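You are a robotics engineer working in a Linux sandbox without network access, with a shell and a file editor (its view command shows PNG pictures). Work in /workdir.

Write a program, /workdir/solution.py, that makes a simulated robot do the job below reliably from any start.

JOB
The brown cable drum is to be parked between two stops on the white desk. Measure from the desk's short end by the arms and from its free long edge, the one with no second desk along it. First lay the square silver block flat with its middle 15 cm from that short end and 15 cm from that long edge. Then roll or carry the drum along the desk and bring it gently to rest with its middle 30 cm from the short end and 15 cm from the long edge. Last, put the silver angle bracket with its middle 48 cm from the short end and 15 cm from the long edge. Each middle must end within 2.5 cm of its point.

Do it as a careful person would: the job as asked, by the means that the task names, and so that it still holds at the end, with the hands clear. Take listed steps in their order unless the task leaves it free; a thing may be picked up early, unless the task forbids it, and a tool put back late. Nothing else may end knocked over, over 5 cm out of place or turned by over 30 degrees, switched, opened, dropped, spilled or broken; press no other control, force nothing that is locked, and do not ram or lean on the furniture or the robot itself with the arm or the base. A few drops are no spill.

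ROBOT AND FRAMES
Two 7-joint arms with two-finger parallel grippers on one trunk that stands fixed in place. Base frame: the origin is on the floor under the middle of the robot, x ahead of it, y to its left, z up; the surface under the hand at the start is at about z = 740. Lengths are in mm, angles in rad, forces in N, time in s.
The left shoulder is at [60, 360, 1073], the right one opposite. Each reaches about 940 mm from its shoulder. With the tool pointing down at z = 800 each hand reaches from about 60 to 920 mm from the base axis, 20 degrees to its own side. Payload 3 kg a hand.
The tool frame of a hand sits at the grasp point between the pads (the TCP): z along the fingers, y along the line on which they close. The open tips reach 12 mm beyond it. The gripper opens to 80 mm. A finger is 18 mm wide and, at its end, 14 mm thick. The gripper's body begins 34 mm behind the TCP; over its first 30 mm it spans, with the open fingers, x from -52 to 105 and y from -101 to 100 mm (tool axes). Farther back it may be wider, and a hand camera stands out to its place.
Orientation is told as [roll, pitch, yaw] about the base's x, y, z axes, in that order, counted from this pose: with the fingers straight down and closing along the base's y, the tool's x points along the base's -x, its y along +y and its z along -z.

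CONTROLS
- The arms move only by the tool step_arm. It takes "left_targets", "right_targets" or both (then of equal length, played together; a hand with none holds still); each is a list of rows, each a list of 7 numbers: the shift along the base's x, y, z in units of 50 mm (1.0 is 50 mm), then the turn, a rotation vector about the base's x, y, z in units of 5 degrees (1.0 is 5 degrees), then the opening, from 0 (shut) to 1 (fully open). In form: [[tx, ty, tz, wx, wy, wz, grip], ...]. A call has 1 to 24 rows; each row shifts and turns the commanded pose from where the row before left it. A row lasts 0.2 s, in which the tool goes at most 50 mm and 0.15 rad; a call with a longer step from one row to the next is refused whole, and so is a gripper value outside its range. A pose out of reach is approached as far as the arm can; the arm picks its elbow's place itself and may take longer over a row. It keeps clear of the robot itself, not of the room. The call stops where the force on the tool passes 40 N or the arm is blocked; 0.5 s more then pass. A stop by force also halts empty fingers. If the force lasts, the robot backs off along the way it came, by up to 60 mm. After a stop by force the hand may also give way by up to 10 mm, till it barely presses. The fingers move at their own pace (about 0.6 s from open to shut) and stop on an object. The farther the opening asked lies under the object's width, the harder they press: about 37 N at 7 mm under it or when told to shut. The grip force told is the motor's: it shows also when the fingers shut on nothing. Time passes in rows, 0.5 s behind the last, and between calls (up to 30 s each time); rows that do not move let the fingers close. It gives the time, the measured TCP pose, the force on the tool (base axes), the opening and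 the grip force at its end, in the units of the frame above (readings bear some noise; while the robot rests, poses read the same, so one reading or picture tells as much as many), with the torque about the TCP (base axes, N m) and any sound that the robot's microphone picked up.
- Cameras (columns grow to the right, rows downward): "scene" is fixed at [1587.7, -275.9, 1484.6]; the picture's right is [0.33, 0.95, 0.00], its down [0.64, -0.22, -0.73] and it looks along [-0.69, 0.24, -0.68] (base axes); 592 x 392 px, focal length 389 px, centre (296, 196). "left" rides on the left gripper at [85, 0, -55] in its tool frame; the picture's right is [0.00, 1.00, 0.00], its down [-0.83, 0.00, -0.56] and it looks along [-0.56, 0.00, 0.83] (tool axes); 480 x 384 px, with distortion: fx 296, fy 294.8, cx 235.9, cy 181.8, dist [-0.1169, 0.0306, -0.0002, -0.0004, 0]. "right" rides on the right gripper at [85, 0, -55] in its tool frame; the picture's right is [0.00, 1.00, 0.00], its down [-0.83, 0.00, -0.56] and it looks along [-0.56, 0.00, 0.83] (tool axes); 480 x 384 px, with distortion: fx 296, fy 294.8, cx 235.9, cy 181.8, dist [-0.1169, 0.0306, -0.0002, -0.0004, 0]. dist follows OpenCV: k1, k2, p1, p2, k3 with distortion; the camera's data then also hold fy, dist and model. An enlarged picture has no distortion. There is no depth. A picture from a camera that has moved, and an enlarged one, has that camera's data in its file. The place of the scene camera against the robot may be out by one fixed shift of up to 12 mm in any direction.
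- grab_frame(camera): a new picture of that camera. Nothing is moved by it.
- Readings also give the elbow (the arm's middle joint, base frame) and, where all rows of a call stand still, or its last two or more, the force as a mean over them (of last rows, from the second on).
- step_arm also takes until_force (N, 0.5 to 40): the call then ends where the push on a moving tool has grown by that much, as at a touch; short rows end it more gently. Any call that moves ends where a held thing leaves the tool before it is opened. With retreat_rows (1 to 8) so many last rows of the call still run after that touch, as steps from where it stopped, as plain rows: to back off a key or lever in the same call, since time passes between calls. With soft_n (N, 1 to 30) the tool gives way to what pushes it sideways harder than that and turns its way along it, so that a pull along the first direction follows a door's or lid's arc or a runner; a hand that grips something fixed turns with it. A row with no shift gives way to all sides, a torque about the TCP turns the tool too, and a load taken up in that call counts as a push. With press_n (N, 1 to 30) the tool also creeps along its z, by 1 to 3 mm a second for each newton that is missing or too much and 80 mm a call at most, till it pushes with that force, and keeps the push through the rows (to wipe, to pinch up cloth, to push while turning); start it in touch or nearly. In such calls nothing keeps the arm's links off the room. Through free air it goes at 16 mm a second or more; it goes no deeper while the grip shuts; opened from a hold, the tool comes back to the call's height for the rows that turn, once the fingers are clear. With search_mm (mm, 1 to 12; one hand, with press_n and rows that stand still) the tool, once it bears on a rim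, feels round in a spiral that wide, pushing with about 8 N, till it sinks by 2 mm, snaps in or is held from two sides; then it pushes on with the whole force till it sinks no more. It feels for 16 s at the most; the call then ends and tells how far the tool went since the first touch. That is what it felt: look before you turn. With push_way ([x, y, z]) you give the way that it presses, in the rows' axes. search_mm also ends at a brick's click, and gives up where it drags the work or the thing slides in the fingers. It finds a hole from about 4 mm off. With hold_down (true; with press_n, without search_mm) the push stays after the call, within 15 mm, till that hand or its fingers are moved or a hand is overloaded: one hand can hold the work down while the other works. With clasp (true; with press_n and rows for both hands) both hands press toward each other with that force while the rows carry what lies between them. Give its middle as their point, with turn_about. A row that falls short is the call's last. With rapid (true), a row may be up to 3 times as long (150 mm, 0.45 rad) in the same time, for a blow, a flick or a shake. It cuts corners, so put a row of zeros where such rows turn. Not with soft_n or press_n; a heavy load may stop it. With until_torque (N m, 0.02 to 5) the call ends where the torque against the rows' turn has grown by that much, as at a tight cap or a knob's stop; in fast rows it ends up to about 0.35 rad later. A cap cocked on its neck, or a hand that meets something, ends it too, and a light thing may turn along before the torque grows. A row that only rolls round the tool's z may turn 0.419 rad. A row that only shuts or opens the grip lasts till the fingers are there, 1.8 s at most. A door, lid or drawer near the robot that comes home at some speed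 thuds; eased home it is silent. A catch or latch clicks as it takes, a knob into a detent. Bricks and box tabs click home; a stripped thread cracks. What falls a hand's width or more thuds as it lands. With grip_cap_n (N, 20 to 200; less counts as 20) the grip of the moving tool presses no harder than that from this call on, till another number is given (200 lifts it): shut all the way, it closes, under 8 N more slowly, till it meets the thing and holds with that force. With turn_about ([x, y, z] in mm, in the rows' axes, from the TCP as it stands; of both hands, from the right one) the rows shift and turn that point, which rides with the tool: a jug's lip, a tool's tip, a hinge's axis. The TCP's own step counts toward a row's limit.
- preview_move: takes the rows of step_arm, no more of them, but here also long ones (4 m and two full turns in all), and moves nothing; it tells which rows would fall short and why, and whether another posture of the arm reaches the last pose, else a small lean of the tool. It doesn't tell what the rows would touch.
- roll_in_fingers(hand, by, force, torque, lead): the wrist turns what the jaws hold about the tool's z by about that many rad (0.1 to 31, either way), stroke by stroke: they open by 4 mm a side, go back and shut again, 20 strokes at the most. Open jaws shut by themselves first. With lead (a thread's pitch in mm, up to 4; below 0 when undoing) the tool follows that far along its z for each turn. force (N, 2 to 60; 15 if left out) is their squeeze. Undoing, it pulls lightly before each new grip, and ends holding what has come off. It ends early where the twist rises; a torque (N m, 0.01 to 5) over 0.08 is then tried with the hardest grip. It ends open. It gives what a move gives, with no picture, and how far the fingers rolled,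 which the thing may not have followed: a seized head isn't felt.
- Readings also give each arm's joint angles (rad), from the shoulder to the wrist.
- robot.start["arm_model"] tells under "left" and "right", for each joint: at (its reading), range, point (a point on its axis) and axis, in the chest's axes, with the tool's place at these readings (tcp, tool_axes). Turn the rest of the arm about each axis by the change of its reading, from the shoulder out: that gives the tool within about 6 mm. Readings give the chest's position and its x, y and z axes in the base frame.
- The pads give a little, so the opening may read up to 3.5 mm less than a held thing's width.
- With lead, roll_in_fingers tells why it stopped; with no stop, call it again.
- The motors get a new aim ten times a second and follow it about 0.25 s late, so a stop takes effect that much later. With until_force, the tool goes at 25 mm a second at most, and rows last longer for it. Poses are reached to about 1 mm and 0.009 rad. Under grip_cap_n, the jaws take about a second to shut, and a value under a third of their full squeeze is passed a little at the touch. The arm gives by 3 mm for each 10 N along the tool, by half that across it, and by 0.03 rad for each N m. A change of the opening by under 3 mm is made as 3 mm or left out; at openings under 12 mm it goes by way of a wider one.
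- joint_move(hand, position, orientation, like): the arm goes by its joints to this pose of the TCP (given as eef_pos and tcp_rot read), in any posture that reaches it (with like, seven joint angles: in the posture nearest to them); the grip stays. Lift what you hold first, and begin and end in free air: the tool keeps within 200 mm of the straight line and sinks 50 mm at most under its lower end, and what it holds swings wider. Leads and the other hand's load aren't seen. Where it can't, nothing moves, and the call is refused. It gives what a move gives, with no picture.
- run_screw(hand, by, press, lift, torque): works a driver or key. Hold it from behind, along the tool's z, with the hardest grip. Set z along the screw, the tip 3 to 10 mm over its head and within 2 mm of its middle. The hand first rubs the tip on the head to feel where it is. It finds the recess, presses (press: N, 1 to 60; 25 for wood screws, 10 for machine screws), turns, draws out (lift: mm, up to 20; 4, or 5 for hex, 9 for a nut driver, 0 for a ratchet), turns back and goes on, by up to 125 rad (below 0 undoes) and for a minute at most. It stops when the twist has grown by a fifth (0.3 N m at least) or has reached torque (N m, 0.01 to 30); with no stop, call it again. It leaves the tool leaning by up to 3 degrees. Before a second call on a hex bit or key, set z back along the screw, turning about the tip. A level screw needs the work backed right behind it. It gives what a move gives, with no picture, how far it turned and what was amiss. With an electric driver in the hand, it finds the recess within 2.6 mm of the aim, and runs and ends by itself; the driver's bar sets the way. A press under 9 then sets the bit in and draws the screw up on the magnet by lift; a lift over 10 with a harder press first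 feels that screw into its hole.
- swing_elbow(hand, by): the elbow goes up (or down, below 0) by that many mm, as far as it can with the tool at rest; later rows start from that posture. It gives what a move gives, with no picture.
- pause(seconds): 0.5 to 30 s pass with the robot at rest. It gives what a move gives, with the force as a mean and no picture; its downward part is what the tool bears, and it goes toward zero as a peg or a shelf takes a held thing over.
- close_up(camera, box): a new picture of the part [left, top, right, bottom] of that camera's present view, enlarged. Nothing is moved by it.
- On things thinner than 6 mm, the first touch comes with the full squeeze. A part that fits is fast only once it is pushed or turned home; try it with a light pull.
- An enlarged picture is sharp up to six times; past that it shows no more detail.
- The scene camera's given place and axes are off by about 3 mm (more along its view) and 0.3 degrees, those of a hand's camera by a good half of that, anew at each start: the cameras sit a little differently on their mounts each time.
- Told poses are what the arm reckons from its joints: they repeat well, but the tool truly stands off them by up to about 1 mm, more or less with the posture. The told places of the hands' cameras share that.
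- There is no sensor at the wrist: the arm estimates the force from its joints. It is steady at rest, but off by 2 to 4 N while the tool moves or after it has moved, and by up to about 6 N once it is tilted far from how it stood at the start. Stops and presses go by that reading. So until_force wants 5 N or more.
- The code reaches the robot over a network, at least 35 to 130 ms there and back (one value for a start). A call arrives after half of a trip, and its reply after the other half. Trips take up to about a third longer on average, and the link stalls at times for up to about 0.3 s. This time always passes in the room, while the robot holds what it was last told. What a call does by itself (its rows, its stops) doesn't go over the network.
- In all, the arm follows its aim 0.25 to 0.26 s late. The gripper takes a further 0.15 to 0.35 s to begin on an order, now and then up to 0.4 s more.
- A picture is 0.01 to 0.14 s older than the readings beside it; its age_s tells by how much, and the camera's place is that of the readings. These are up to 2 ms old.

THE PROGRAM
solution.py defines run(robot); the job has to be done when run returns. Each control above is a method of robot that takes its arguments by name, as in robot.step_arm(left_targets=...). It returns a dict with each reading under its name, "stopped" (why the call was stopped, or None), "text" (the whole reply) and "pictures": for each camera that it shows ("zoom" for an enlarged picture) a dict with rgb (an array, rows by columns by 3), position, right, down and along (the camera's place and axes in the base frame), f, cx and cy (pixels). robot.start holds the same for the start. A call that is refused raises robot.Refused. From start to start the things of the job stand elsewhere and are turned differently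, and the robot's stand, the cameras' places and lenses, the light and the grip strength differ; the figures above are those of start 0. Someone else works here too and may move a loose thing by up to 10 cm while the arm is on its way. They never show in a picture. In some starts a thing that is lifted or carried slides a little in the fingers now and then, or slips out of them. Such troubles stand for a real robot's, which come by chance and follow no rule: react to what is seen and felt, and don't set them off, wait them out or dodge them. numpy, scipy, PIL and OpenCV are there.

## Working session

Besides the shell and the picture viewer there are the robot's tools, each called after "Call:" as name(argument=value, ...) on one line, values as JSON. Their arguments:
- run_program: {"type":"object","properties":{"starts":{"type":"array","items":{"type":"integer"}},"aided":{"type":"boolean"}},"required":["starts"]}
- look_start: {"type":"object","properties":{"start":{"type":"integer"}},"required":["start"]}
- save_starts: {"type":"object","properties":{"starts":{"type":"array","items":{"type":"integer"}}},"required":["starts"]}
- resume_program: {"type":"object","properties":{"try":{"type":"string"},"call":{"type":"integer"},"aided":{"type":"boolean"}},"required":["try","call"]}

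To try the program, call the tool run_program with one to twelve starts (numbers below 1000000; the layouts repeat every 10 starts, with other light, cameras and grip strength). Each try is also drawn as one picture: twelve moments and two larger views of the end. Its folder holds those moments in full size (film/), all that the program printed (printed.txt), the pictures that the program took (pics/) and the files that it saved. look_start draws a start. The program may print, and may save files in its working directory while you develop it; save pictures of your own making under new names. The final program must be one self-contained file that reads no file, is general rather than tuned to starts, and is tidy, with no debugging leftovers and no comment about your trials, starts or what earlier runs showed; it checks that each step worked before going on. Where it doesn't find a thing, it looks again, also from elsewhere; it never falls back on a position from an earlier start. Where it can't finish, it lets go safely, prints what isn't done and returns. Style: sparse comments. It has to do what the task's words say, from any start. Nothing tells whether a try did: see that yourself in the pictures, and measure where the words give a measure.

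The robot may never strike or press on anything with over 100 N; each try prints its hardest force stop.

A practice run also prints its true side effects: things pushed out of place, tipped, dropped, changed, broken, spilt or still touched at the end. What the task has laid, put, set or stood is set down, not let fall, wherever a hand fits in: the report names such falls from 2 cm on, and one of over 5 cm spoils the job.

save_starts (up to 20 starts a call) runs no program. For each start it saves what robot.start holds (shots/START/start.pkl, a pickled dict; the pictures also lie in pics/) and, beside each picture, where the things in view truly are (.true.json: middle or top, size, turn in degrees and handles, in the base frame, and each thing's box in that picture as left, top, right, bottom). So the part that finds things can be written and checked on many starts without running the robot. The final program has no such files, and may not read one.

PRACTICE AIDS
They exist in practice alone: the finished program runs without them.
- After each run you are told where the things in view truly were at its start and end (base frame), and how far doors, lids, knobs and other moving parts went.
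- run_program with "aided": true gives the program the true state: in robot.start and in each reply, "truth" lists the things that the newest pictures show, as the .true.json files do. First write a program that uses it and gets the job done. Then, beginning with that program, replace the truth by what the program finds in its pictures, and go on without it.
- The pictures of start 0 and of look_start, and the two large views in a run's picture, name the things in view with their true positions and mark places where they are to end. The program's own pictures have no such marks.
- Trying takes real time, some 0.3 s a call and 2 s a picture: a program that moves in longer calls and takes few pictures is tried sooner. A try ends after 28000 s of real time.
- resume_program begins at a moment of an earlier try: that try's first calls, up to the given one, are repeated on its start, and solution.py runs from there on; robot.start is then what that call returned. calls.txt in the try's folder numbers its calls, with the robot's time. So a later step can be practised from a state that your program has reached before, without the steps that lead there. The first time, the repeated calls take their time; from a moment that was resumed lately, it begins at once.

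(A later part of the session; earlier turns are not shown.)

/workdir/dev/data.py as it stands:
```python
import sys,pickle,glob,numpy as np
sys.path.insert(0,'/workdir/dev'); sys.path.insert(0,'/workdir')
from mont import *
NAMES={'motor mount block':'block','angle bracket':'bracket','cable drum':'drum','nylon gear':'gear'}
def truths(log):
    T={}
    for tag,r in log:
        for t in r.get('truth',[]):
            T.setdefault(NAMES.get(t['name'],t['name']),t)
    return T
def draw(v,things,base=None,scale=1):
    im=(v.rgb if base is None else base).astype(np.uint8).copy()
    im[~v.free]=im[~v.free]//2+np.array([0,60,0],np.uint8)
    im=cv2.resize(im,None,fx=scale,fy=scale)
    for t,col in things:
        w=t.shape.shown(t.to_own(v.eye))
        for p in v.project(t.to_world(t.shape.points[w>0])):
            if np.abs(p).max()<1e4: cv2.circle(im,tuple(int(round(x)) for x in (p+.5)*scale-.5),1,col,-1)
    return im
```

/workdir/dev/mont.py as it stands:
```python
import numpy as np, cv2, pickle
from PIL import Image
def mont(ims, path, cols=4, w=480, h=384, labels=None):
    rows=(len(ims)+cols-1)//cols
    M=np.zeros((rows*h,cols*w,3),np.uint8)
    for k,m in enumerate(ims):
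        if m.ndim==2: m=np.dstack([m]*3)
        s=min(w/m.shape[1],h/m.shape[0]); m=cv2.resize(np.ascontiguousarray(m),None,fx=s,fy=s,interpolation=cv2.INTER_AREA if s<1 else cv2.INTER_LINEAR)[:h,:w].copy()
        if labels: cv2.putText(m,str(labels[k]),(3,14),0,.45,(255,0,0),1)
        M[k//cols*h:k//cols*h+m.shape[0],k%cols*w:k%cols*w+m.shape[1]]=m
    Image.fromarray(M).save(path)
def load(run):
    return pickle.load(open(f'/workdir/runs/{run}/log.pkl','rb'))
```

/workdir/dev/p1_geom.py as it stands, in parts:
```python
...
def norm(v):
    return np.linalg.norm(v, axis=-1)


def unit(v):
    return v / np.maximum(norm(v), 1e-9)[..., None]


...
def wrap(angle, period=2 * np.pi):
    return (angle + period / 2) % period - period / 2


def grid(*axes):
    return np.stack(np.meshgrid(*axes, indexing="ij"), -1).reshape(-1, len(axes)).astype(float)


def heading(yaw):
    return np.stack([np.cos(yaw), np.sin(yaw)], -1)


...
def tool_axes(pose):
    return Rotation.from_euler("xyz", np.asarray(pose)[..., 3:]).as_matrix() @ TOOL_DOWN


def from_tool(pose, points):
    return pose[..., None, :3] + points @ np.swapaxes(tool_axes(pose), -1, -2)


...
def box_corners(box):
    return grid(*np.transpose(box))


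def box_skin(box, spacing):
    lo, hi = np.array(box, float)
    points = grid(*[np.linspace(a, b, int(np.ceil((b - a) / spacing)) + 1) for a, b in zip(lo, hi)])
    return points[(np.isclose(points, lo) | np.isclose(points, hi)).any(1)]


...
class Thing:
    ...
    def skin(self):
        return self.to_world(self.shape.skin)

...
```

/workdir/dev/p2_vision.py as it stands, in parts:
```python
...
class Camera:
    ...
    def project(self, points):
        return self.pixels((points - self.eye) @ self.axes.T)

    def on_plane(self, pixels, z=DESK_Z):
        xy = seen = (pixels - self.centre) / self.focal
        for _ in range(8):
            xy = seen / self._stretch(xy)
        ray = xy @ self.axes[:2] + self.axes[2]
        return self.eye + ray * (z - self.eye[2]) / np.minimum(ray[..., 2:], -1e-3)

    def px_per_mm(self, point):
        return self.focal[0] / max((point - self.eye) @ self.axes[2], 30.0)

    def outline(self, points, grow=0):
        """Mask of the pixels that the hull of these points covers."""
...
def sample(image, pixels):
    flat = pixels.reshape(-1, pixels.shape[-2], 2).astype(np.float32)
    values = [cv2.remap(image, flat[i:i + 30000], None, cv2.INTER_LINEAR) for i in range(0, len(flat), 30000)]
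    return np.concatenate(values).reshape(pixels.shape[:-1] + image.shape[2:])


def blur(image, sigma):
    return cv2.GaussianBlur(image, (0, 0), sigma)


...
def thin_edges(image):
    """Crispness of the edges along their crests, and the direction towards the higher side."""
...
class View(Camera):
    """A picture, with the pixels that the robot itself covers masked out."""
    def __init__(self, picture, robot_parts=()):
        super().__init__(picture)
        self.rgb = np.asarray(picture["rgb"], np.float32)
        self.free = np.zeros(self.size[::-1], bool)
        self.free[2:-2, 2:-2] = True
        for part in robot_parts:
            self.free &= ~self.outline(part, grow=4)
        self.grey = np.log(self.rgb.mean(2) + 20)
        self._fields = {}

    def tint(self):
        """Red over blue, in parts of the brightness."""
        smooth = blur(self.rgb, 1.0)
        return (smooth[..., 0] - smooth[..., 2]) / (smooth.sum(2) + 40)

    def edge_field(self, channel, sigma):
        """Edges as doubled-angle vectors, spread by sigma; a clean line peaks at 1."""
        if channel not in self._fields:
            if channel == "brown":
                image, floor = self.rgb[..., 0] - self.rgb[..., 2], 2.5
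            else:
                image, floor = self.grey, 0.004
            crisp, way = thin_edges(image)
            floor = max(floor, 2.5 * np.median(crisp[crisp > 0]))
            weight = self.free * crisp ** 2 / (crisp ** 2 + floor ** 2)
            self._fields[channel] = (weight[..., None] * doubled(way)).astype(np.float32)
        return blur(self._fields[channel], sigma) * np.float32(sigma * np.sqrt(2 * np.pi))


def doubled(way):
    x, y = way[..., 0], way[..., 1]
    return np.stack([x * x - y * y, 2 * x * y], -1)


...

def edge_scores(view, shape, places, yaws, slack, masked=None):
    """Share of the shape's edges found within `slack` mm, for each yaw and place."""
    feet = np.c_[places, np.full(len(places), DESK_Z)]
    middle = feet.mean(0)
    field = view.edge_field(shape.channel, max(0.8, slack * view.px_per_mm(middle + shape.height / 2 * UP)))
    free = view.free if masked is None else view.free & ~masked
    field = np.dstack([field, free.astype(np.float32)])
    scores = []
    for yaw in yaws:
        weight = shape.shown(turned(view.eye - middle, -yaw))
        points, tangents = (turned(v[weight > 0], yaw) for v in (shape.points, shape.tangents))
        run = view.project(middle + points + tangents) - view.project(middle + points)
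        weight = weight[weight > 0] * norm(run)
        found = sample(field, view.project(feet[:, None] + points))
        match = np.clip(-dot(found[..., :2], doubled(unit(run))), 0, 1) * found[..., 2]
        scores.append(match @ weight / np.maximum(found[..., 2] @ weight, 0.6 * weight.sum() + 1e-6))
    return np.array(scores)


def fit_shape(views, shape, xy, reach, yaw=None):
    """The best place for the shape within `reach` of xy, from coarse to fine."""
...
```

```bash
cd /workdir/dev; sed -i 's/self.grey, 0.004/self.grey, 0.008/' p2_vision.py; cat > p3_arm.py <<'EOF'
# ---------------------------------------------------------------- the arms

HAND_BOXES = [  # tool frame: palm, side housing, camera, flange, handle
    [(-32, -102, -102), (32, 102, -34)],
    [(-52, -35, -100), (-32, 35, -34)],
    [(32, -25, -105), (105, 25, -34)],
    [(-46, -46, -165), (46, 46, -100)],
    [(-40, 40, -160), (40, 92, -100)],
]
HAND_SKIN = np.vstack([box_skin(box, 26) for box in HAND_BOXES])


def finger_boxes(opening):
    half = opening / 2
    parts = [((-9, half, -10), (9, half + 14, 12)), ((-11, half + 4, -34), (11, half + 27, -10))]
    return [np.sort(np.array(part) * (1, side, 1), 0) for side in (1, -1) for part in parts]


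def finger_skin(opening):
    return np.vstack([box_skin(box, 14) for box in finger_boxes(opening)])


class Arm:
    """Reach and outline of one arm, taken with its elbow up."""

    STRETCH_MARGIN = 9.0

    def __init__(self, hand, start):
        model = start["arm_model"][hand]
        points, axes = np.array(model["point"]), np.array(model["axis"])
        self.hand, self.side = hand, 1 if hand == "left" else -1
        self.shoulder = start["chest position"] + points[0] @ np.array(start["chest axes"])
        self.upper, self.fore = norm(points[3] - points[0]), norm(points[5] - points[3])
        self.fore_kink = np.arccos(abs(dot(axes[4], unit(points[5] - points[3]))))
        back = (points[5] - model["tcp"]) @ np.transpose(model["tool_axes"])
        self.wrist_offset, self.wrist_height = np.hypot(*back[:2]), abs(back[2])
        self.ranges = np.array(model["range"])

    def posture(self, poses):
        """Elbow, wrist and hub (where the wrist meets the tool's axis), and the room left to stretch."""
        axes = tool_axes(poses)
        tool_z = axes[..., 2]
        hub = poses[..., :3] - self.wrist_height * tool_z
        forearm = unit(hub - self.shoulder)
        for _ in range(4):
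            back = unit(dot(forearm, tool_z)[..., None] * tool_z - forearm)
            wrist = hub + self.wrist_offset * back
            span, line = norm(wrist - self.shoulder), unit(wrist - self.shoulder)
            above = unit(UP - line[..., 2:] * line)
            along = np.minimum((span ** 2 + self.upper ** 2 - self.fore ** 2) / (2 * span), self.upper)
            rise = np.sqrt(np.maximum(self.upper ** 2 - along ** 2, 0))
            elbow = self.shoulder + along[..., None] * line + rise[..., None] * above
            dip = (np.arctan2(rise, span - along) + self.fore_kink)[..., None]
            forearm = np.cos(dip) * line - np.sin(dip) * above
        bend = np.arccos(np.clip(dot(forearm, tool_z), -1, 1))
        twist = np.arctan2(dot(np.cross(axes[..., 0], back), tool_z), dot(axes[..., 0], back))
        twist = self.side * (poses[..., 5] + wrap(twist - poses[..., 5]))
        within = ((bend > 0.35) & (bend < self.ranges[5, 1] - 0.4) & (span > 300)
                  & (twist > self.ranges[6, 0] + 0.25) & (twist < self.ranges[6, 1] - 0.25))
        room = np.where(within, self.upper + self.fore - self.STRETCH_MARGIN - span, -1.0)
        return elbow, wrist, hub, room

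    def room(self, poses):
        return self.posture(poses)[3]

    def yaws(self, step):
        """All yaws that the wrist may reach somewhere, unwrapped."""
        lo, hi = np.sort(self.side * (self.ranges[6] + (-0.6, 0.2)))
        return np.arange(np.ceil(lo / step), hi / step) * step

    def links(self, poses):
        """Balls (middles, radii) that hold the wrist and the forearm."""
        elbow, wrist, hub, _ = self.posture(poses)
        across = unit(np.cross(wrist - hub, tool_axes(poses)[..., 2]))
        middles = [hub, wrist, wrist + 45 * across, wrist - 45 * across]
        middles += [wrist + share * (elbow - wrist) for share in (0.15, 0.3, 0.5, 0.75, 1.0)]
        return np.stack(middles, -2), np.array([62, 62, 58, 58, 75, 75, 75, 75, 85.0])


EOF
cat > t_arm.py <<'EOF'
from data import *
exec(''.join(open(f'/workdir/dev/{f}.py').read() for f in ('p1_geom','p2_vision','p3_arm')))
st=pickle.load(open('/workdir/shots/0/start.pkl','rb'))
A={h:Arm(h,st) for h in HANDS}
print(vars(A['left']))
errs=[]
for s in range(20,30):
    for tag,r in load(f'006_start{s}'):
        if 'left_elbow' not in r: continue
        for h in HANDS:
            p=np.r_[r[h+'_eef_pos'],r[h+'_tcp_rot']]
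            e,w,hub,room=A[h].posture(p)
            errs.append(np.r_[e-r[h+'_elbow'],room])
errs=np.array(errs); print(np.abs(errs).max(0), errs[:,3].min())
log=load('005_start0'); ims=[]
last=None
def parts(r,h):
    p=np.r_[r[h+'_eef_pos'],r[h+'_tcp_rot']]
    return [from_tool(p,box_corners(b)) for b in HAND_BOXES+finger_boxes(r[h+'_gripper_width'])],A[h].links(p)
def over(pic,r,hands,scale=2):
    v=View(pic); im=cv2.resize(v.rgb.astype(np.uint8),None,fx=scale,fy=scale)
    for h in hands:
        ps,(c,rad)=parts(r,h)
        for q in ps:
            if ((q-v.eye)@v.axes[2]).min()>5: cv2.polylines(im,[cv2.convexHull((v.project(q)*scale).astype(np.int32))],True,(255,0,0),1)
        for a,b in zip(c,rad):
            if (a-v.eye)@v.axes[2]>100: cv2.circle(im,tuple((v.project(a)*scale).astype(int).tolist()),int(b*scale*v.px_per_mm(a)),(0,160,0),1)
    return im
for tag,r in log:
    if 'left_elbow' in r: last=r
    if tag=='zoomscene': pic,rr=r['pictures']['zoom'],last
ims.append(over(pic,rr,['left']))
for s,c in ((7,'scene'),(3,'scene'),(0,'left')):
    r=pickle.load(open(f'/workdir/shots/{s}/start.pkl','rb')); ims.append(over(r['pictures'][c],r,HANDS))
mont(ims,'/workdir/pics/a.png',cols=2,w=900,h=620)
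EOF
python3 t_arm.py
```

```text
{'hand': 'left', 'side': 1, 'shoulder': array([  59.756,  360.024, 1072.9  ]), 'upper': np.float64(326.5743406944275), 'fore': np.float64(392.7883654081419), 'fore_kink': np.float64(0.21148485510879914), 'wrist_offset': np.float64(88.02186323969399), 'wrist_height': np.float64(206.92754), 'ranges': array([[-2.86234,  2.86234],
       [-1.72788,  1.72788],
       [-2.86234,  2.86234],
       [ 0.10472,  3.03687],
       [-2.86234,  2.86234],
       [-0.57596,  3.12414],
       [-3.64774,  2.07694]])}
[ 12.37914755  61.73357319   4.54563773 331.76336292] 0.10480011676236245
```

View /workdir/pics/a.png

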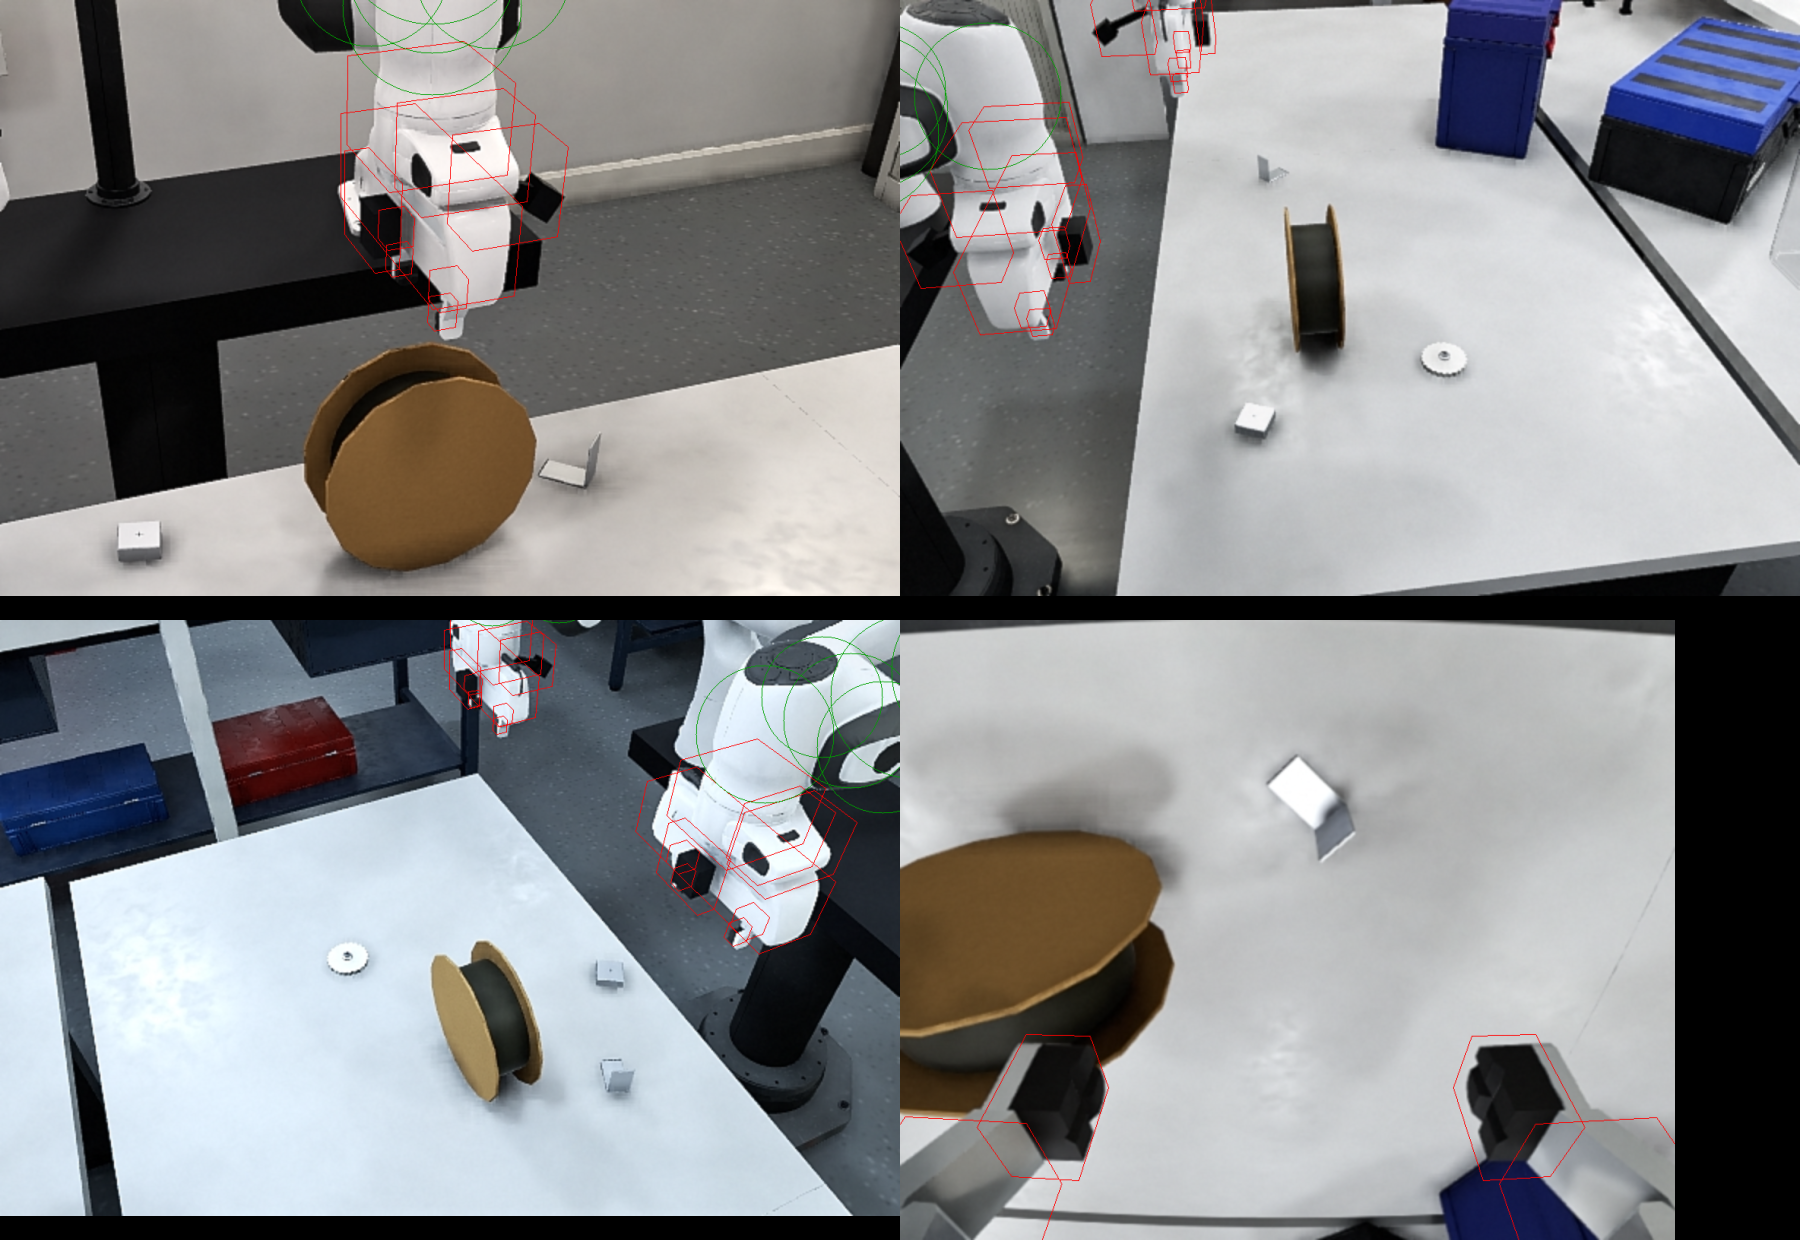

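```bash
cd /workdir/dev; python3 - <<'EOF'
s=open('p3_arm.py').read()
s=s.replace("""    [(-46, -46, -165), (46, 46, -100)],
    [(-40, 40, -160), (40, 92, -100)],
""","""    [(-44, -92, -165), (44, 92, -100)],
""").replace("palm, side housing, camera, flange, handle","palm, side housing, camera, flange")
open('p3_arm.py','w').write(s)
s=open('p2_vision.py').read()
s=s.replace("def edge_scores(view, shape, places, yaws, slack, masked=None):","def edge_scores(view, shape, places, yaws, slack):")
s=s.replace("""    free = view.free if masked is None else view.free & ~masked
    field = np.dstack([field, free.astype(np.float32)])""","""    field = np.dstack([field, view.free.astype(np.float32)])""")
s=s.replace('''    def tint(self):
        """Red over blue, in parts of the brightness."""
        smooth = blur(self.rgb, 1.0)
        return (smooth[..., 0] - smooth[..., 2]) / (smooth.sum(2) + 40)
''','''    def edges_on_plane(self, least, z=DESK_Z, mask=True):
        """Edge pixels laid on a level plane: place, normal to the bright side, length, crispness, pixel."""
        crisp, way = thin_edges(self.grey)
        keep = (crisp > least) & self.free & mask
        pixels, way = np.argwhere(keep)[:, ::-1].astype(float), way[keep]
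        place = self.on_plane(pixels, z)[:, :2]
        run = self.on_plane(pixels + way[:, ::-1] * (1, -1), z)[:, :2] - place
        normal = unit(run[:, ::-1] * (1, -1))
        normal *= np.sign(dot(normal, self.on_plane(pixels + way, z)[:, :2] - place))[:, None]
        return place, normal, norm(run), crisp[keep]
''')
s=s.replace("""        self._fields = {}
""","""        smooth = blur(self.rgb, 1.0)
        self.tint = (smooth[..., 0] - smooth[..., 2]) / (smooth.sum(2) + 40)
        self._fields = {}
""")
s=s.replace("place, normal to the bright side, length, crispness, pixel.","places, normals to the bright side, lengths, crispness.")
open('p2_vision.py','w').write(s)
EOF
cat > p2b_find.py <<'EOF'
# ---------------------------------------------------------------- finding the desk and what is on it

@dataclass(frozen=True)
class Desk:
    corner: np.ndarray
    axes: np.ndarray  # rows: away from the short end, away from the free long edge
    width: float

    def point(self, measures):
        return self.corner + np.asarray(measures, float) @ self.axes

    def measures(self, xy):
        return (xy - self.corner) @ self.axes.T

    def holds(self, xy, margin):
        at = self.measures(xy)
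        return (at.min(-1) > margin) & (at[..., 1] < self.width - margin)

    @property
    def yaw(self):
        return np.arctan2(*self.axes[0, ::-1])


def desk_rims(views):
    """Places and inward normals of the edges between white and dark, laid on the desk's plane."""
    places, normals, eyes = [], [], []
    for view in views:
        light, dark = (f(blur(view.grey, 0.8), np.ones((9, 9))) for f in (cv2.dilate, cv2.erode))
        white = np.percentile(view.grey[view.free], 97)
        coloured = cv2.dilate(np.abs(view.tint - np.median(view.tint)), np.ones((9, 9))) > 0.13
        place, normal, length, _ = view.edges_on_plane(
            0.025, mask=(light - dark > 0.45) & (light > white - 0.6) & ~coloured)
        near = (length < 12) & (norm(place) < 1900)
        places.append(place[near])
        normals.append(normal[near])
        eyes.append(np.tile(view.eye[:2], (near.sum(), 1)))
    return np.vstack(places), np.vstack(normals), np.vstack(eyes)


def covered_length(positions):
    return 10.0 * len(np.unique(positions // 10))


def rim_lines(places, normals):
    """Straight rims in the four directions of the furniture: (inward normal, offset, its points)."""
    def counts(yaw):
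        near = places[normals @ heading(yaw) > 0.97]
        return np.histogram(near @ heading(yaw), 800, (-2000, 2000))[0].astype(float)

    quarters = np.arange(4) * np.pi / 2
    yaw = max(np.radians(np.arange(0, 90, 0.5)), key=lambda a: sum(np.sum(counts(a + q) ** 2) for q in quarters))
    lines = []
    for quarter in quarters:
        normal, count = heading(yaw + quarter), ndimage.gaussian_filter1d(counts(yaw + quarter), 1.0)
        for peak in np.flatnonzero((count == ndimage.maximum_filter1d(count, 9)) & (count > 5)):
            offset = 5.0 * peak - 1997.5
            on = (normals @ normal > 0.95) & (np.abs(places @ normal - offset) < 11)
            lines.append((normal, offset, places[on]))
    return lines


def drop_beyond(views, corner, along, inward):
    """How much darker it is beyond an edge than inside it; a second desk there gives about 0."""
    drops = []
    for view in views:
        levels = []
        for side in (1, -1):
            at = corner + grid(np.arange(40, 450, 15), side * np.arange(60, 150, 15)) @ np.array([along, inward])
            pixels = view.project(np.c_[at, np.full(len(at), DESK_Z)])
            seen = sample(view.free.astype(np.float32), pixels) > 0.99
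            if seen.sum() > 20:
                levels.append(np.median(sample(view.grey, pixels)[seen]))
        if len(levels) == 2:
            drops.append(levels[0] - levels[1])
    return np.median(drops) if drops else 0.0


def find_desk(views):
    """The corner with floor beyond both edges; its long edge is the one that faces the far rim."""
    places, normals, _ = desk_rims(views)
    lines = rim_lines(places, normals)
    best, best_score = None, 150.0
    for (long_n, long_d, long_at), (end_n, end_d, end_at) in itertools.permutations(lines, 2):
        if abs(long_n @ end_n) > 0.1:
            continue
        corner = long_n * long_d + end_n * end_d
        runs = (long_at - corner) @ end_n, (end_at - corner) @ long_n
        near = min(covered_length(run[(run > 0) & (run < 450)]) for run in runs)
        if near < 150 or min(drop_beyond(views, corner, end_n, long_n), drop_beyond(views, corner, long_n, end_n)) < 0.25:
            continue
        facing = [(covered_length((at - corner) @ end_n), -offset - long_d) for normal, offset, at in lines
                  if normal @ long_n < -0.9 and 500 < -offset - long_d < 1000]
        far_length, width = max(facing, default=(0, 800))
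        score = near * (1 + (covered_length(runs[0][runs[0] > 0]) + far_length) / 1000) - 0.1 * norm(corner)
        if score > best_score:
            best, best_score = Desk(corner, np.array([end_n, long_n]), width), score
    return best


def refine_desk(desk, views):
    """Refit both edges from the pictures taken above the desk, which cannot show its sides."""
    places, normals, eyes = desk_rims(views)
    for band in (20, 5):
        at, rows, offsets = desk.measures(places), [], []
        for edge in (0, 1):
            run = at[:, 1 - edge]
            on = ((normals @ desk.axes[edge] > 0.95) & (np.abs(at[:, edge]) < band) & (run > 10) & (run < 650)
                  & (desk.measures(eyes)[:, edge] > 0))
            if covered_length(run[on]) < 150:
                return None
            rows.append(np.c_[np.tile(np.eye(2)[edge], (on.sum(), 1)), run[on] * (2 * edge - 1)])
            offsets.append(at[on, edge])
        *shift, turn = np.linalg.lstsq(np.vstack(rows), np.concatenate(offsets), rcond=None)[0]
        spin = np.array([[np.cos(turn), np.sin(turn)], [-np.sin(turn), np.cos(turn)]])
        desk = Desk(desk.point(shift), spin @ desk.axes, desk.width)
    return desk


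def find_drum(view, desk):
    """Fit the drum to the largest brown patch over the desk."""
    brown = (view.tint - np.clip(np.median(view.tint), -0.04, 0.04) > 0.14) & view.free
    labels, count = ndimage.label(ndimage.binary_closing(ndimage.binary_opening(brown), iterations=6))
    pixels = np.argwhere(brown & (labels > 0))[:, ::-1].astype(float)
    over = view.on_plane(pixels, DESK_Z + DRUM.radius)
    over = over[desk.holds(over[:, :2], -100) & (norm(over[:, :2]) < 1250)]
    if len(over) < 150:
        return None
    return fit_shape([view], DRUM, np.median(over[:, :2], 0), 105)


def find_spots(view, desk, covers=()):
    """Places on the desk where crisp edges of several directions gather, with their strength."""
    mask = cv2.erode((np.abs(view.tint - np.median(view.tint)) < 0.2).astype(np.uint8), np.ones((7, 7))) > 0
    for thing in covers:
        mask &= ~view.outline(thing.skin(), grow=3 + 8 * view.px_per_mm(thing.middle))
    place, normal, length, crisp = view.edges_on_plane(0.008, DESK_Z + 10, mask)
    on = desk.holds(place, 12) & (norm(place) < 1150) & (length < 8)
    weight = (length * np.minimum(crisp / 0.03, 1))[on]
    at, cell = desk.measures(place[on]), 5.0
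    total, *sides = (ndimage.gaussian_filter(np.histogram2d(*at.T, 280, [(0, 280 * cell)] * 2, weights=w)[0], 3.5)
                     for w in (weight, *(weight * doubled(normal[on]).T)))
    strength = (total - np.hypot(*sides)) * 2 * np.pi * 3.5 ** 2
    peaks = np.argwhere((strength == ndimage.maximum_filter(strength, 13)) & (strength > 8))
    return [(desk.point((peak + 0.5) * cell), strength[tuple(peak)]) for peak in peaks]


EOF
cat > t_desk.py <<'EOF'
from data import *
import time
exec(''.join(open(f'/workdir/dev/{f}.py').read() for f in ('p1_geom','p2_vision','p2b_find','p3_arm')))
st=pickle.load(open('/workdir/shots/0/start.pkl','rb'))
A={h:Arm(h,st) for h in HANDS}
def mk(r,last,c):
    pic=r['pictures'][c]; parts=[]
    for h in HANDS:
        p=np.r_[last[h+'_eef_pos'],last[h+'_tcp_rot']]
        if h==c: parts+=[from_tool(p,box_corners(b)) for b in finger_boxes(80)]
        else:
            parts.append(from_tool(p,HAND_SKIN*1.1)); cs,rs=A[h].links(p)
            parts+=[a+b*box_corners([(-1,)*3,(1,)*3]) for a,b in zip(cs,rs)]
    return View(pic,parts)
for s in range(20,30):
    log=load(f'006_start{s}'); T=truths(log); V={}
    for tag,r in log:
        if 'left_elbow' in r: last=r
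        if tag[:2] in('s1','s2','h_'): V[tag]=mk(r,last,list(r['pictures'])[0])
    hv=[v for k,v in V.items() if k[0]=='s' and 'scene' not in k]
    t0=time.time(); d=find_desk(hv)
    top=T['white desk']; tc=np.array(top['top'][:2])+((-351,-487) if top['yaw']==90 else (-487,351))
    d2=refine_desk(d,list(v for k,v in V.items() if 'scene' not in k))
    print(s,'desk',(d.corner-tc).round(1),np.degrees(d.yaw).round(1),round(d.width),'ref',d2 and ((d2.corner-tc).round(1),np.degrees(d2.yaw).round(2)),f'{time.time()-t0:.1f}s')
    td=T['drum']; line=''
    for k,v in V.items():
        f=find_drum(v,d)
        if f: line+=f" {k[:8]}:{f.score:.2f}/{norm(f.xy-td['centre'][:2]):.0f}/{np.degrees(wrap(f.yaw-np.radians(td['yaw']),np.pi)):.0f}"
    print('   drum',line,f'{time.time()-t0:.1f}s')
    dr=Thing(DRUM,*td['centre'][:2],np.radians(td['yaw']))
    for k,v in V.items():
        if k[0]=='h': continue
        line=''
        for xy,stn in find_spots(v,d,[dr]):
            n,e=min(((n,norm(xy-t['centre'][:2])) for n,t in T.items() if 'centre' in t),key=lambda a:a[1])
            line+=f' {n}:{e:.0f}:{stn:.0f}' if e<45 else f' ?{d.measures(xy).astype(int)}:{stn:.0f}'
        print('    ',k,line)
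EOF
python3 t_desk.py
```

```text
20 desk [-8.1 -5.8] 90.5 795 ref None 0.2s
   drum  s1_left:0.55/3/0 s1_right:0.17/9/3 s1_scene:0.79/9/1 s2_left:0.76/2/0 s2_right:0.70/4/0 h_motor :0.82/3/0 h_angle :0.15/112/65 h_cable :0.81/2/0 2.1s
     s1_left  block:13:98 bracket:13:104
     s1_right  block:14:104
     s1_scene  gear:18:115 ?[207 507]:16 block:22:64 ?[347  17]:11 ?[407 202]:11 ?[647 517]:53 bracket:37:91 ?[722 422]:14 ?[732  62]:12 ?[1292   17]:29 ?[1362    7]:12
     s2_left  gear:12:104 block:20:52 ?[632 547]:45 bracket:13:107 ?[962 307]:8
     s2_right  gear:8:107 ?[222 502]:35 block:9:126 ?[402 172]:20
21 desk [-11.5  -5.5] 90.0 800 ref (array([-9. , -4.5]), np.float64(90.2)) 0.2s
   drum  s1_left:0.45/3/-1 s1_scene:0.61/9/0 s2_left:0.82/5/0 s2_right:0.82/4/0 h_motor :0.20/100/-53 h_angle :0.50/3/-1 h_cable :0.88/2/0 1.8s
     s1_left  block:13:100 bracket:7:86
     s1_right  block:8:115
     s1_scene  gear:21:117 block:19:129 ?[477 192]:20 ?[542 117]:47 ?[782 122]:36
     s2_left  gear:10:99 block:7:101 ?[697 547]:12 ?[707 482]:11 bracket:7:113
     s2_right  gear:10:105 block:3:105Traceback (most recent call last):
  File "/workdir/dev/t_desk.py", line 23, in <module>
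    d2=refine_desk(d,list(v for k,v in V.items() if 'scene' not in k))
  File "<string>", line 455, in refine_desk
AttributeError: 'NoneType' object has no attribute 'measures'
```

```bash
cd /workdir/dev; sed -n '1,14p' t_desk.py > common.py; cat > t_d2.py <<'EOF'
exec(open('common.py').read())
ims=[]
for s in range(20,30):
    log=load(f'006_start{s}'); T=truths(log); V={}
    for tag,r in log:
        if 'left_elbow' in r: last=r
        if tag[:2] in('s1','s2','h_'): V[tag]=mk(r,last,list(r['pictures'])[0])
    top=T['white desk']; tc=np.array(top['top'][:2])+((-351,-487) if top['yaw']==90 else (-487,351))
    d=Desk(tc,np.array([[0,1.],[1,0]]) if top['yaw']==90 else np.array([[1.,0],[0,-1]]),800)
    line=''
    for k,v in V.items():
        p,n,e=desk_rims([v]); at=d.measures(p)
        for edge in (0,1):
            on=(n@d.axes[edge]>.95)&(np.abs(at[:,edge])<30)&(at[:,1-edge]>0)&(at[:,1-edge]<650)
            if on.sum()>30: line+=f" {k[:8]} e{edge} eye{d.measures(v.eye[:2])[edge]:.0f}:{np.percentile(at[on,edge],[20,80]).round(0)}"
    print(s,line)
    if s==22:
        hv=[v for k,v in V.items() if k[0]=='s' and 'scene' not in k]
        p,n,e=desk_rims(hv)
        for nn,o,at in rim_lines(p,n): print(nn.round(2),o,len(at),at.min(0).round(),at.max(0).round())
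        print(drop_beyond(hv,tc,*d.axes),drop_beyond(hv,tc,*d.axes[::-1]))
EOF
python3 t_d2.py
```

```text
20  s1_left e1 eye-173:[-18.  -9.] s1_right e0 eye85:[-6. -5.] s1_right e1 eye-173:[-17.  -8.] s1_scene e0 eye91:[-2. -1.] s1_scene e1 eye1071:[-1.  2.] s2_left e1 eye-28:[-12. -11.] s2_right e0 eye137:[-6. -5.] s2_right e1 eye-27:[-8. -7.] h_motor  e1 eye-15:[-7. -7.] h_angle  e1 eye56:[-11. -11.]
21  s1_left e1 eye-173:[-21. -12.] s1_right e0 eye187:[-5. -4.] s1_right e1 eye-172:[-17.  -8.] s1_scene e0 eye-265:[-17.  -8.] s1_scene e1 eye141:[-4. -3.] s2_left e1 eye-28:[-10.  -9.] s2_right e0 eye238:[-4. -3.] s2_right e1 eye-26:[-10.  -9.] h_motor  e0 eye448:[-5. -3.] h_motor  e1 eye83:[-10.  -9.] h_angle  e1 eye35:[-12. -11.] h_cable  e1 eye76:[-11. -11.]
22  s1_left e0 eye163:[-7. -6.] s1_left e1 eye-199:[-24. -13.] s1_right e0 eye163:[-4. -3.] s1_right e1 eye402:[-4. -3.] s1_scene e0 eye1152:[-9. -5.] s1_scene e1 eye502:[-5. -3.] s2_left e1 eye-148:[-19. -11.] s2_right e1 eye351:[-5. -4.] h_motor  e1 eye80:[-11. -10.] h_cable  e1 eye547:[-7. -4.]
[1. 0.] 207.5 516 [ 204. -680.] [211. 111.]
[1. 0.] 787.5 19 [ 785. -409.] [ 786. -372.]
[1. 0.] 1437.5 40 [1436.  288.] [1442.  406.]
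[0. 1.] -682.5 418 [ 211. -689.] [1072. -682.]
[0. 1.] -182.5 28 [ 836. -184.] [ 873. -175.]
[-1.  0.] -547.5 30 [ 541. -401.] [550.  27.]
[-0. -1.] -112.5 1420 [214. 103.] [1488.  123.]
[-0. -1.] 207.5 33 [ 841. -210.] [ 885. -204.]
[-0. -1.] 722.5 373 [ 176. -727.] [1099. -721.]
0.85472965 1.3385177
23  s1_left e1 eye-173:[-23. -14.] s1_right e0 eye188:[-4. -2.] s1_right e1 eye-173:[-20. -11.] s1_scene e0 eye716:[7. 9.] s1_scene e1 eye816:[-11.  -9.] s2_left e1 eye-27:[-12. -11.] s2_right e0 eye238:[-4. -3.] s2_right e1 eye-28:[-11. -10.] h_motor  e1 eye-27:[-12. -12.]
24  s1_left e0 eye162:[-7. -6.] s1_left e1 eye-149:[-13.  -5.] s1_right e0 eye164:[-4. -3.] s1_right e1 eye452:[-4. -3.] s1_scene e0 eye1072:[0. 4.] s1_scene e1 eye-19:[-6. -4.] s2_left e1 eye-99:[-11.  -9.] h_motor  e1 eye124:[-8. -7.] h_angle  e1 eye-69:[-12.  -6.] h_cable  e1 eye258:[-10.  -8.]
25  s1_left e1 eye-223:[-24. -13.] s1_right e1 eye-222:[-21. -10.] s1_scene e0 eye-333:[-10.  -0.] s1_scene e1 eye303:[-11.  -7.] s2_left e1 eye-77:[-14. -12.] s2_right e0 eye286:[-5. -4.] s2_right e1 eye-77:[-13. -12.] h_motor  e1 eye-3:[-8. -8.] h_cable  e1 eye100:[-7. -7.]
26  s1_left e1 eye-173:[-19. -10.] s1_right e0 eye187:[-6. -5.] s1_right e1 eye-174:[-21. -12.] s1_scene e0 eye-162:[-11.  -7.] s1_scene e1 eye671:[-20. -16.] s2_left e1 eye-29:[-11. -10.] s2_right e0 eye237:[-6. -5.] s2_right e1 eye-29:[-13. -12.] h_motor  e0 eye461:[-5. -3.]
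27  s1_left e1 eye-172:[-21. -13.] s1_right e0 eye188:[-1.  0.] s1_right e1 eye-174:[-21. -12.] s1_scene e0 eye-188:[-1.  6.] s1_scene e1 eye316:[-9. -7.] s2_left e1 eye-28:[-11. -10.] s2_right e0 eye237:[-2. -0.] s2_right e1 eye-28:[-11. -10.] h_motor  e1 eye50:[-8. -8.] h_cable  e0 eye402:[1. 3.]
28  s1_left e0 eye163:[-6. -5.] s1_left e1 eye-150:[-15.  -7.] s1_right e0 eye162:[-5. -4.] s1_right e1 eye451:[-4. -2.] s1_scene e0 eye1145:[2. 6.] s1_scene e1 eye154:[-6. -4.] s2_left e1 eye-99:[-13. -12.] s2_right e1 eye402:[-4. -3.] h_motor  e1 eye290:[-7. -6.] h_angle  e1 eye231:[-9. -8.] h_cable  e1 eye213:[-6. -5.]
29  s1_left e0 eye163:[-8. -7.] s1_left e1 eye-99:[-14. -10.] s1_right e0 eye163:[-2. -1.] s1_scene e0 eye1027:[6. 9.] s1_scene e1 eye638:[-7. -5.] s2_left e1 eye-48:[-12. -11.] s2_right e1 eye451:[-9. -7.] h_motor  e1 eye469:[-9. -7.] h_angle  e1 eye381:[-9. -8.] h_cable  e1 eye680:[-9. -6.]
```

```bash
cd /workdir/dev; cat > t_d3.py <<'EOF'
exec(open('common.py').read())
acc={0:[],1:[]}
for s in range(20,30):
    log=load(f'006_start{s}'); T=truths(log); V={}
    for tag,r in log:
        if 'left_elbow' in r: last=r
        if tag[:2] in('s1','s2','h_') and 'scene' not in tag: V[tag]=mk(r,last,list(r['pictures'])[0])
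    top=T['white desk']; tc=np.array(top['top'][:2])+((-351,-487) if top['yaw']==90 else (-487,351))
    d=Desk(tc,np.array([[0,1.],[1,0]]) if top['yaw']==90 else np.array([[1.,0],[0,-1]]),800)
    for k,v in V.items():
        p,n,e=desk_rims([v]); at=d.measures(p)
        for edge in (0,1):
            on=(n@d.axes[edge]>.95)&(np.abs(at[:,edge])<30)&(at[:,1-edge]>0)
            if d.measures(v.eye[:2])[edge]>0: acc[edge].append(np.c_[at[on,1-edge],at[on,edge],np.full(on.sum(),top['yaw'])])
for edge in (0,1):
    a=np.vstack(acc[edge])
    for y in (0,90):
        print(edge,y,[(b,np.median(a[m,1]).round(1).item()) for b in range(0,1300,100) if (m:=(a[:,0]>b)&(a[:,0]<b+100)&(a[:,2]==y)).sum()>10])
EOF
python3 t_d3.py
```

```text
0 0 [(0, -5.7), (100, -4.1), (200, -3.8), (300, -3.8), (400, -3.8), (500, -4.0), (600, -4.4), (700, -4.5)]
0 90 [(0, -4.1), (100, -4.1), (200, -4.1), (300, -4.2), (400, -3.7), (500, -1.5), (600, -3.5), (700, -4.3), (1000, -26.6)]
1 0 [(0, -4.1), (100, -4.5), (200, -6.6), (300, -7.2), (400, -6.7), (500, -7.3), (600, -7.3), (700, -7.6), (800, -8.2), (900, -8.6), (1000, -7.6), (1100, -6.4), (1200, -4.9)]
1 90 [(0, -8.9), (100, -9.1), (200, -8.9), (300, -9.4), (400, -8.2), (500, -7.5), (600, -11.0), (700, -10.2), (800, -9.5), (900, -8.1), (1000, -8.4), (1100, -8.2)]
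```

```bash
cd /workdir/dev; cat > t_d4.py <<'EOF'
exec(open('common.py').read())
s=22
log=load(f'006_start{s}'); T=truths(log); V={}
for tag,r in log:
    if 'left_elbow' in r: last=r
    if tag[:2] in('s1','s2') and 'scene' not in tag: V[tag]=mk(r,last,list(r['pictures'])[0])
hv=list(V.values())
p,n,e=desk_rims(hv)
L=rim_lines(p,n)
for a,b in itertools.permutations(L,2):
    if abs(a[0]@b[0])>.1: continue
    c=a[0]*a[1]+b[0]*b[1]
    runs=(a[2]-c)@b[0],(b[2]-c)@a[0]
    near=[covered_length(run[(run > 0) & (run < 450)]) for run in runs]
    if min(near)>100: print(c,near,drop_beyond(hv,c,b[0],a[0]),drop_beyond(hv,c,a[0],b[0]))
print(find_desk(hv))
mont([draw(v,[]) for v in hv],'/workdir/pics/a.png',cols=2)
EOF
python3 t_d4.py
```

```text
[ 207.5 -682.5] [450.0, 450.0] 0.0 -0.04704237
[207.5 112.5] [450.0, 450.0] 0.0 0.88298464
[ 207.5 -682.5] [450.0, 450.0] -0.04704237 0.0
[207.5 112.5] [450.0, 450.0] 0.88298464 0.0
None
```

```bash
cd /workdir/dev; python3 - <<'EOF'
s=open('p2b_find.py').read()
s=s.replace('''np.arange(60, 150, 15))''','''np.arange(50, 150, 10))''')
s=s.replace('''    """How much darker it is beyond an edge than inside it; a second desk there gives about 0."""''','''    """How much darker it is beyond an edge than inside it (about 0 at a second desk); nan if unseen."""''')
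s=s.replace("return np.median(drops) if drops else 0.0","return np.median(drops) if drops else np.nan")
s=s.replace("def find_desk(views):","def find_desk(views, scene):")
s=s.replace('''        if near < 150 or min(drop_beyond(views, corner, end_n, long_n), drop_beyond(views, corner, long_n, end_n)) < 0.25:
            continue
''','''        if (near < 150 or not drop_beyond(views + [scene], corner, end_n, long_n) > 0.25
                or drop_beyond(views + [scene], corner, long_n, end_n) < 0.25):
            continue
''')
open('p2b_find.py','w').write(s)
EOF
sed -i "s/d=find_desk(hv)/d=find_desk(hv,V['s1_scene'])/" t_desk.py; python3 t_desk.py
```

```text
20 desk [-8.1 -5.8] 90.5 795 ref None 0.2s
   drum  s1_left:0.55/3/0 s1_right:0.17/9/3 s1_scene:0.79/9/1 s2_left:0.76/2/0 s2_right:0.70/4/0 h_motor :0.82/3/0 h_angle :0.15/112/65 h_cable :0.81/2/0 1.9s
     s1_left  block:13:98 bracket:13:104
     s1_right  block:14:104
     s1_scene  gear:18:115 ?[207 507]:16 block:22:64 ?[347  17]:11 ?[407 202]:11 ?[647 517]:53 bracket:37:91 ?[722 422]:14 ?[732  62]:12 ?[1292   17]:29 ?[1362    7]:12
     s2_left  gear:12:104 block:20:52 ?[632 547]:45 bracket:13:107 ?[962 307]:8
     s2_right  gear:8:107 ?[222 502]:35 block:9:126 ?[402 172]:20
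21 desk [-11.5  -5.5] 90.0 800 ref (array([-9. , -4.5]), np.float64(90.2)) 0.2s
   drum  s1_left:0.45/3/-1 s1_scene:0.61/9/0 s2_left:0.82/5/0 s2_right:0.82/4/0 h_motor :0.20/100/-53 h_angle :0.50/3/-1 h_cable :0.88/2/0 1.6s
     s1_left  block:13:100 bracket:7:86
     s1_right  block:8:115
     s1_scene  gear:21:117 block:19:129 ?[477 192]:20 ?[542 117]:47 ?[782 122]:36
     s2_left  gear:10:99 block:7:101 ?[697 547]:12 ?[707 482]:11 bracket:7:113
     s2_right  gear:10:105 block:3:105
22 desk [-5.5 11.5] 0.0 795 ref (array([-5.1,  4.4]), np.float64(0.24)) 0.2s
   drum  s1_right:0.67/3/0 s1_scene:0.59/6/-2 s2_right:0.77/3/0 h_angle :0.07/140/-34 h_cable :0.82/2/0 1.3s
     s1_left  block:12:101
     s1_right  gear:8:93 ?[277  97]:46 block:12:123 bracket:5:80
     s1_scene  ?[22 22]:25 gear:20:24 ?[217 652]:25 ?[282 637]:35 block:10:100 ?[382 632]:48 ?[497 427]:11 bracket:19:94
     s2_left  block:10:124 bracket:22:115
     s2_right  block:10:140 ?[497 422]:10 bracket:4:102 ?[707  57]:13 ?[732 732]:8
23 desk [-11.5  -5.5] 90.0 790 ref None 0.2s
   drum  s1_left:0.35/6/0 s1_scene:0.85/10/0 s2_left:0.73/4/0 s2_right:0.78/3/0 h_motor :0.72/7/-1 h_angle :0.48/5/1 h_cable :0.77/3/0 1.6s
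     s1_left  block:19:93 bracket:13:112 ?[762  42]:9 ?[962 347]:10 ?[1057  317]:17
     s1_right  block:14:121
     s1_scene  gear:19:91 block:16:106 bracket:8:95 ?[977  97]:12 ?[977 272]:10
     s2_left  ?[347 142]:10 gear:22:83 block:5:134 ?[722 572]:11 bracket:9:109 ?[742 537]:10 ?[987 322]:9
     s2_right  ?[302 157]:11 ?[312 532]:13 gear:17:109 block:14:126 ?[672 242]:9
24 desk [-5.5  6.5] 0.0 790 ref (array([-4.4,  7. ]), np.float64(0.05)) 0.2s
   drum  s1_left:0.39/8/0 s1_right:0.34/6/0 s1_scene:0.58/9/0 s2_left:0.75/7/0 s2_right:0.82/2/0 h_motor :0.63/3/0 h_angle :0.39/5/1 h_cable :0.77/2/0 1.8s
     s1_left  block:5:90 ?[622  72]:70
     s1_right  ?[ 82 107]:12 block:18:129 gear:5:93 ?[277 562]:21
     s1_scene  ?[ 32 767]:39 ?[107 287]:30 ?[162 267]:15 gear:15:96 ?[352 102]:15 ?[522 107]:21 ?[522 187]:12 bracket:22:86 ?[867 262]:16 ?[912 307]:19 ?[922 197]:18
     s2_left  block:27:11 ?[512 117]:10 bracket:37:74
     s2_right  block:29:25 ?[372 502]:18 ?[657 117]:18
25 desk [-11.5  -5.5] 90.0 795 ref (array([-8.2, -4.1]), np.float64(89.95)) 0.2s
   drum  s1_left:0.26/5/-1 s1_right:0.12/136/-61 s1_scene:0.65/4/0 s2_left:0.83/1/0 s2_right:0.82/1/0 h_motor :0.85/2/0 h_cable :0.74/2/0 1.7s
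     s1_left  bracket:5:100 ?[1047   37]:10
     s1_right 
     s1_scene  gear:5:94 ?[497 242]:17 block:18:63
     s2_left  ?[387 117]:26 gear:4:51 block:8:148 ?[767 487]:34 ?[782 102]:13 bracket:5:113 ?[967  42]:12 ?[967 247]:8 ?[967 302]:10 ?[967 457]:10 ?[1027  382]:9
     s2_right  ?[362 132]:13 gear:11:108 block:9:125
26 desk [-11.5  -5.5] 90.0 790 ref None 0.2s
   drum  s1_left:0.27/1/0 s1_scene:0.78/8/0 s2_left:0.82/1/-1 s2_right:0.79/6/0 h_motor :0.58/5/0 h_angle :0.88/0/0 h_cable :0.88/1/0 1.6s
     s1_left  ?[677 242]:20 bracket:7:94
     s1_right  block:12:87
     s1_scene  ?[ 87 102]:55 gear:10:83 block:18:75 ?[517 152]:19 ?[602  92]:44 ?[647  62]:37 ?[652 497]:19
     s2_left  ?[347 132]:12 gear:13:88 block:8:112 ?[687 242]:10 bracket:3:112 ?[962 207]:8
     s2_right  ?[297 157]:12 ?[312 537]:11 gear:20:112 block:7:109 ?[672 242]:9
27 desk [-11.5  -0.5] 90.0 785 ref (array([-6. , -1.5]), np.float64(90.28)) 0.2s
   drum  s1_right:0.23/5/1 s1_scene:0.65/4/0 s2_left:0.74/0/0 s2_right:0.73/1/0 h_motor :0.78/1/0 h_cable :0.81/3/0 1.5s
     s1_left  bracket:6:87
     s1_right  block:13:104
     s1_scene  ?[ 67 507]:50 block:2:117 gear:6:98 ?[617 307]:32 ?[727 232]:20 bracket:12:62 ?[962  72]:21 ?[962 357]:21
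     s2_left  ?[342 142]:14 ?[702 542]:28 ?[707 477]:23 bracket:14:109 ?[977 322]:12 ?[1022  377]:10
     s2_right  block:6:120 ?[292 532]:9 gear:13:71 ?[327 577]:10
28 desk [-5.5 11.5] 0.0 795 ref (array([-5. ,  5.6]), np.float64(0.03)) 0.2s
   drum  s1_left:0.08/131/-74 s1_right:0.27/69/0 s1_scene:0.60/5/-0 s2_left:0.78/3/0 s2_right:0.84/4/0 h_motor :0.76/3/0 h_angle :0.55/2/0 h_cable :0.54/3/-1 1.9s
     s1_left  ?[262  77]:12 block:7:94
     s1_right  gear:7:116 ?[277 122]:34 block:13:142 ?[632 402]:24
     s1_scene  ?[ 37 767]:38 gear:15:91 bracket:24:116
     s2_left  block:12:119 ?[372  87]:16 bracket:23:84
     s2_right  block:7:151 ?[367 102]:24 ?[372 507]:12 ?[662 362]:19 ?[722 342]:17
29 desk [-0.5 11.5] 0.0 790 ref (array([-5.6,  5. ]), np.float64(0.39)) 0.2s
   drum  s1_right:0.29/44/-15 s1_scene:0.70/8/0 s2_right:0.68/1/0 h_motor :0.09/156/9 h_cable :0.86/3/0 1.3s
     s1_left  ?[282 117]:9 block:33:26 bracket:29:100
     s1_right  gear:8:110 ?[282 152]:28 block:8:123 bracket:17:76 ?[532 537]:24 ?[647 437]:30
     s1_scene  ?[32 17]:29 gear:25:102 block:20:123 bracket:26:101
     s2_left  bracket:28:101
     s2_right  ?[367 132]:34 block:13:137 bracket:16:124 ?[527 537]:13 ?[677 402]:35 ?[687 537]:8 ?[702 122]:26 ?[872  12]:9
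```

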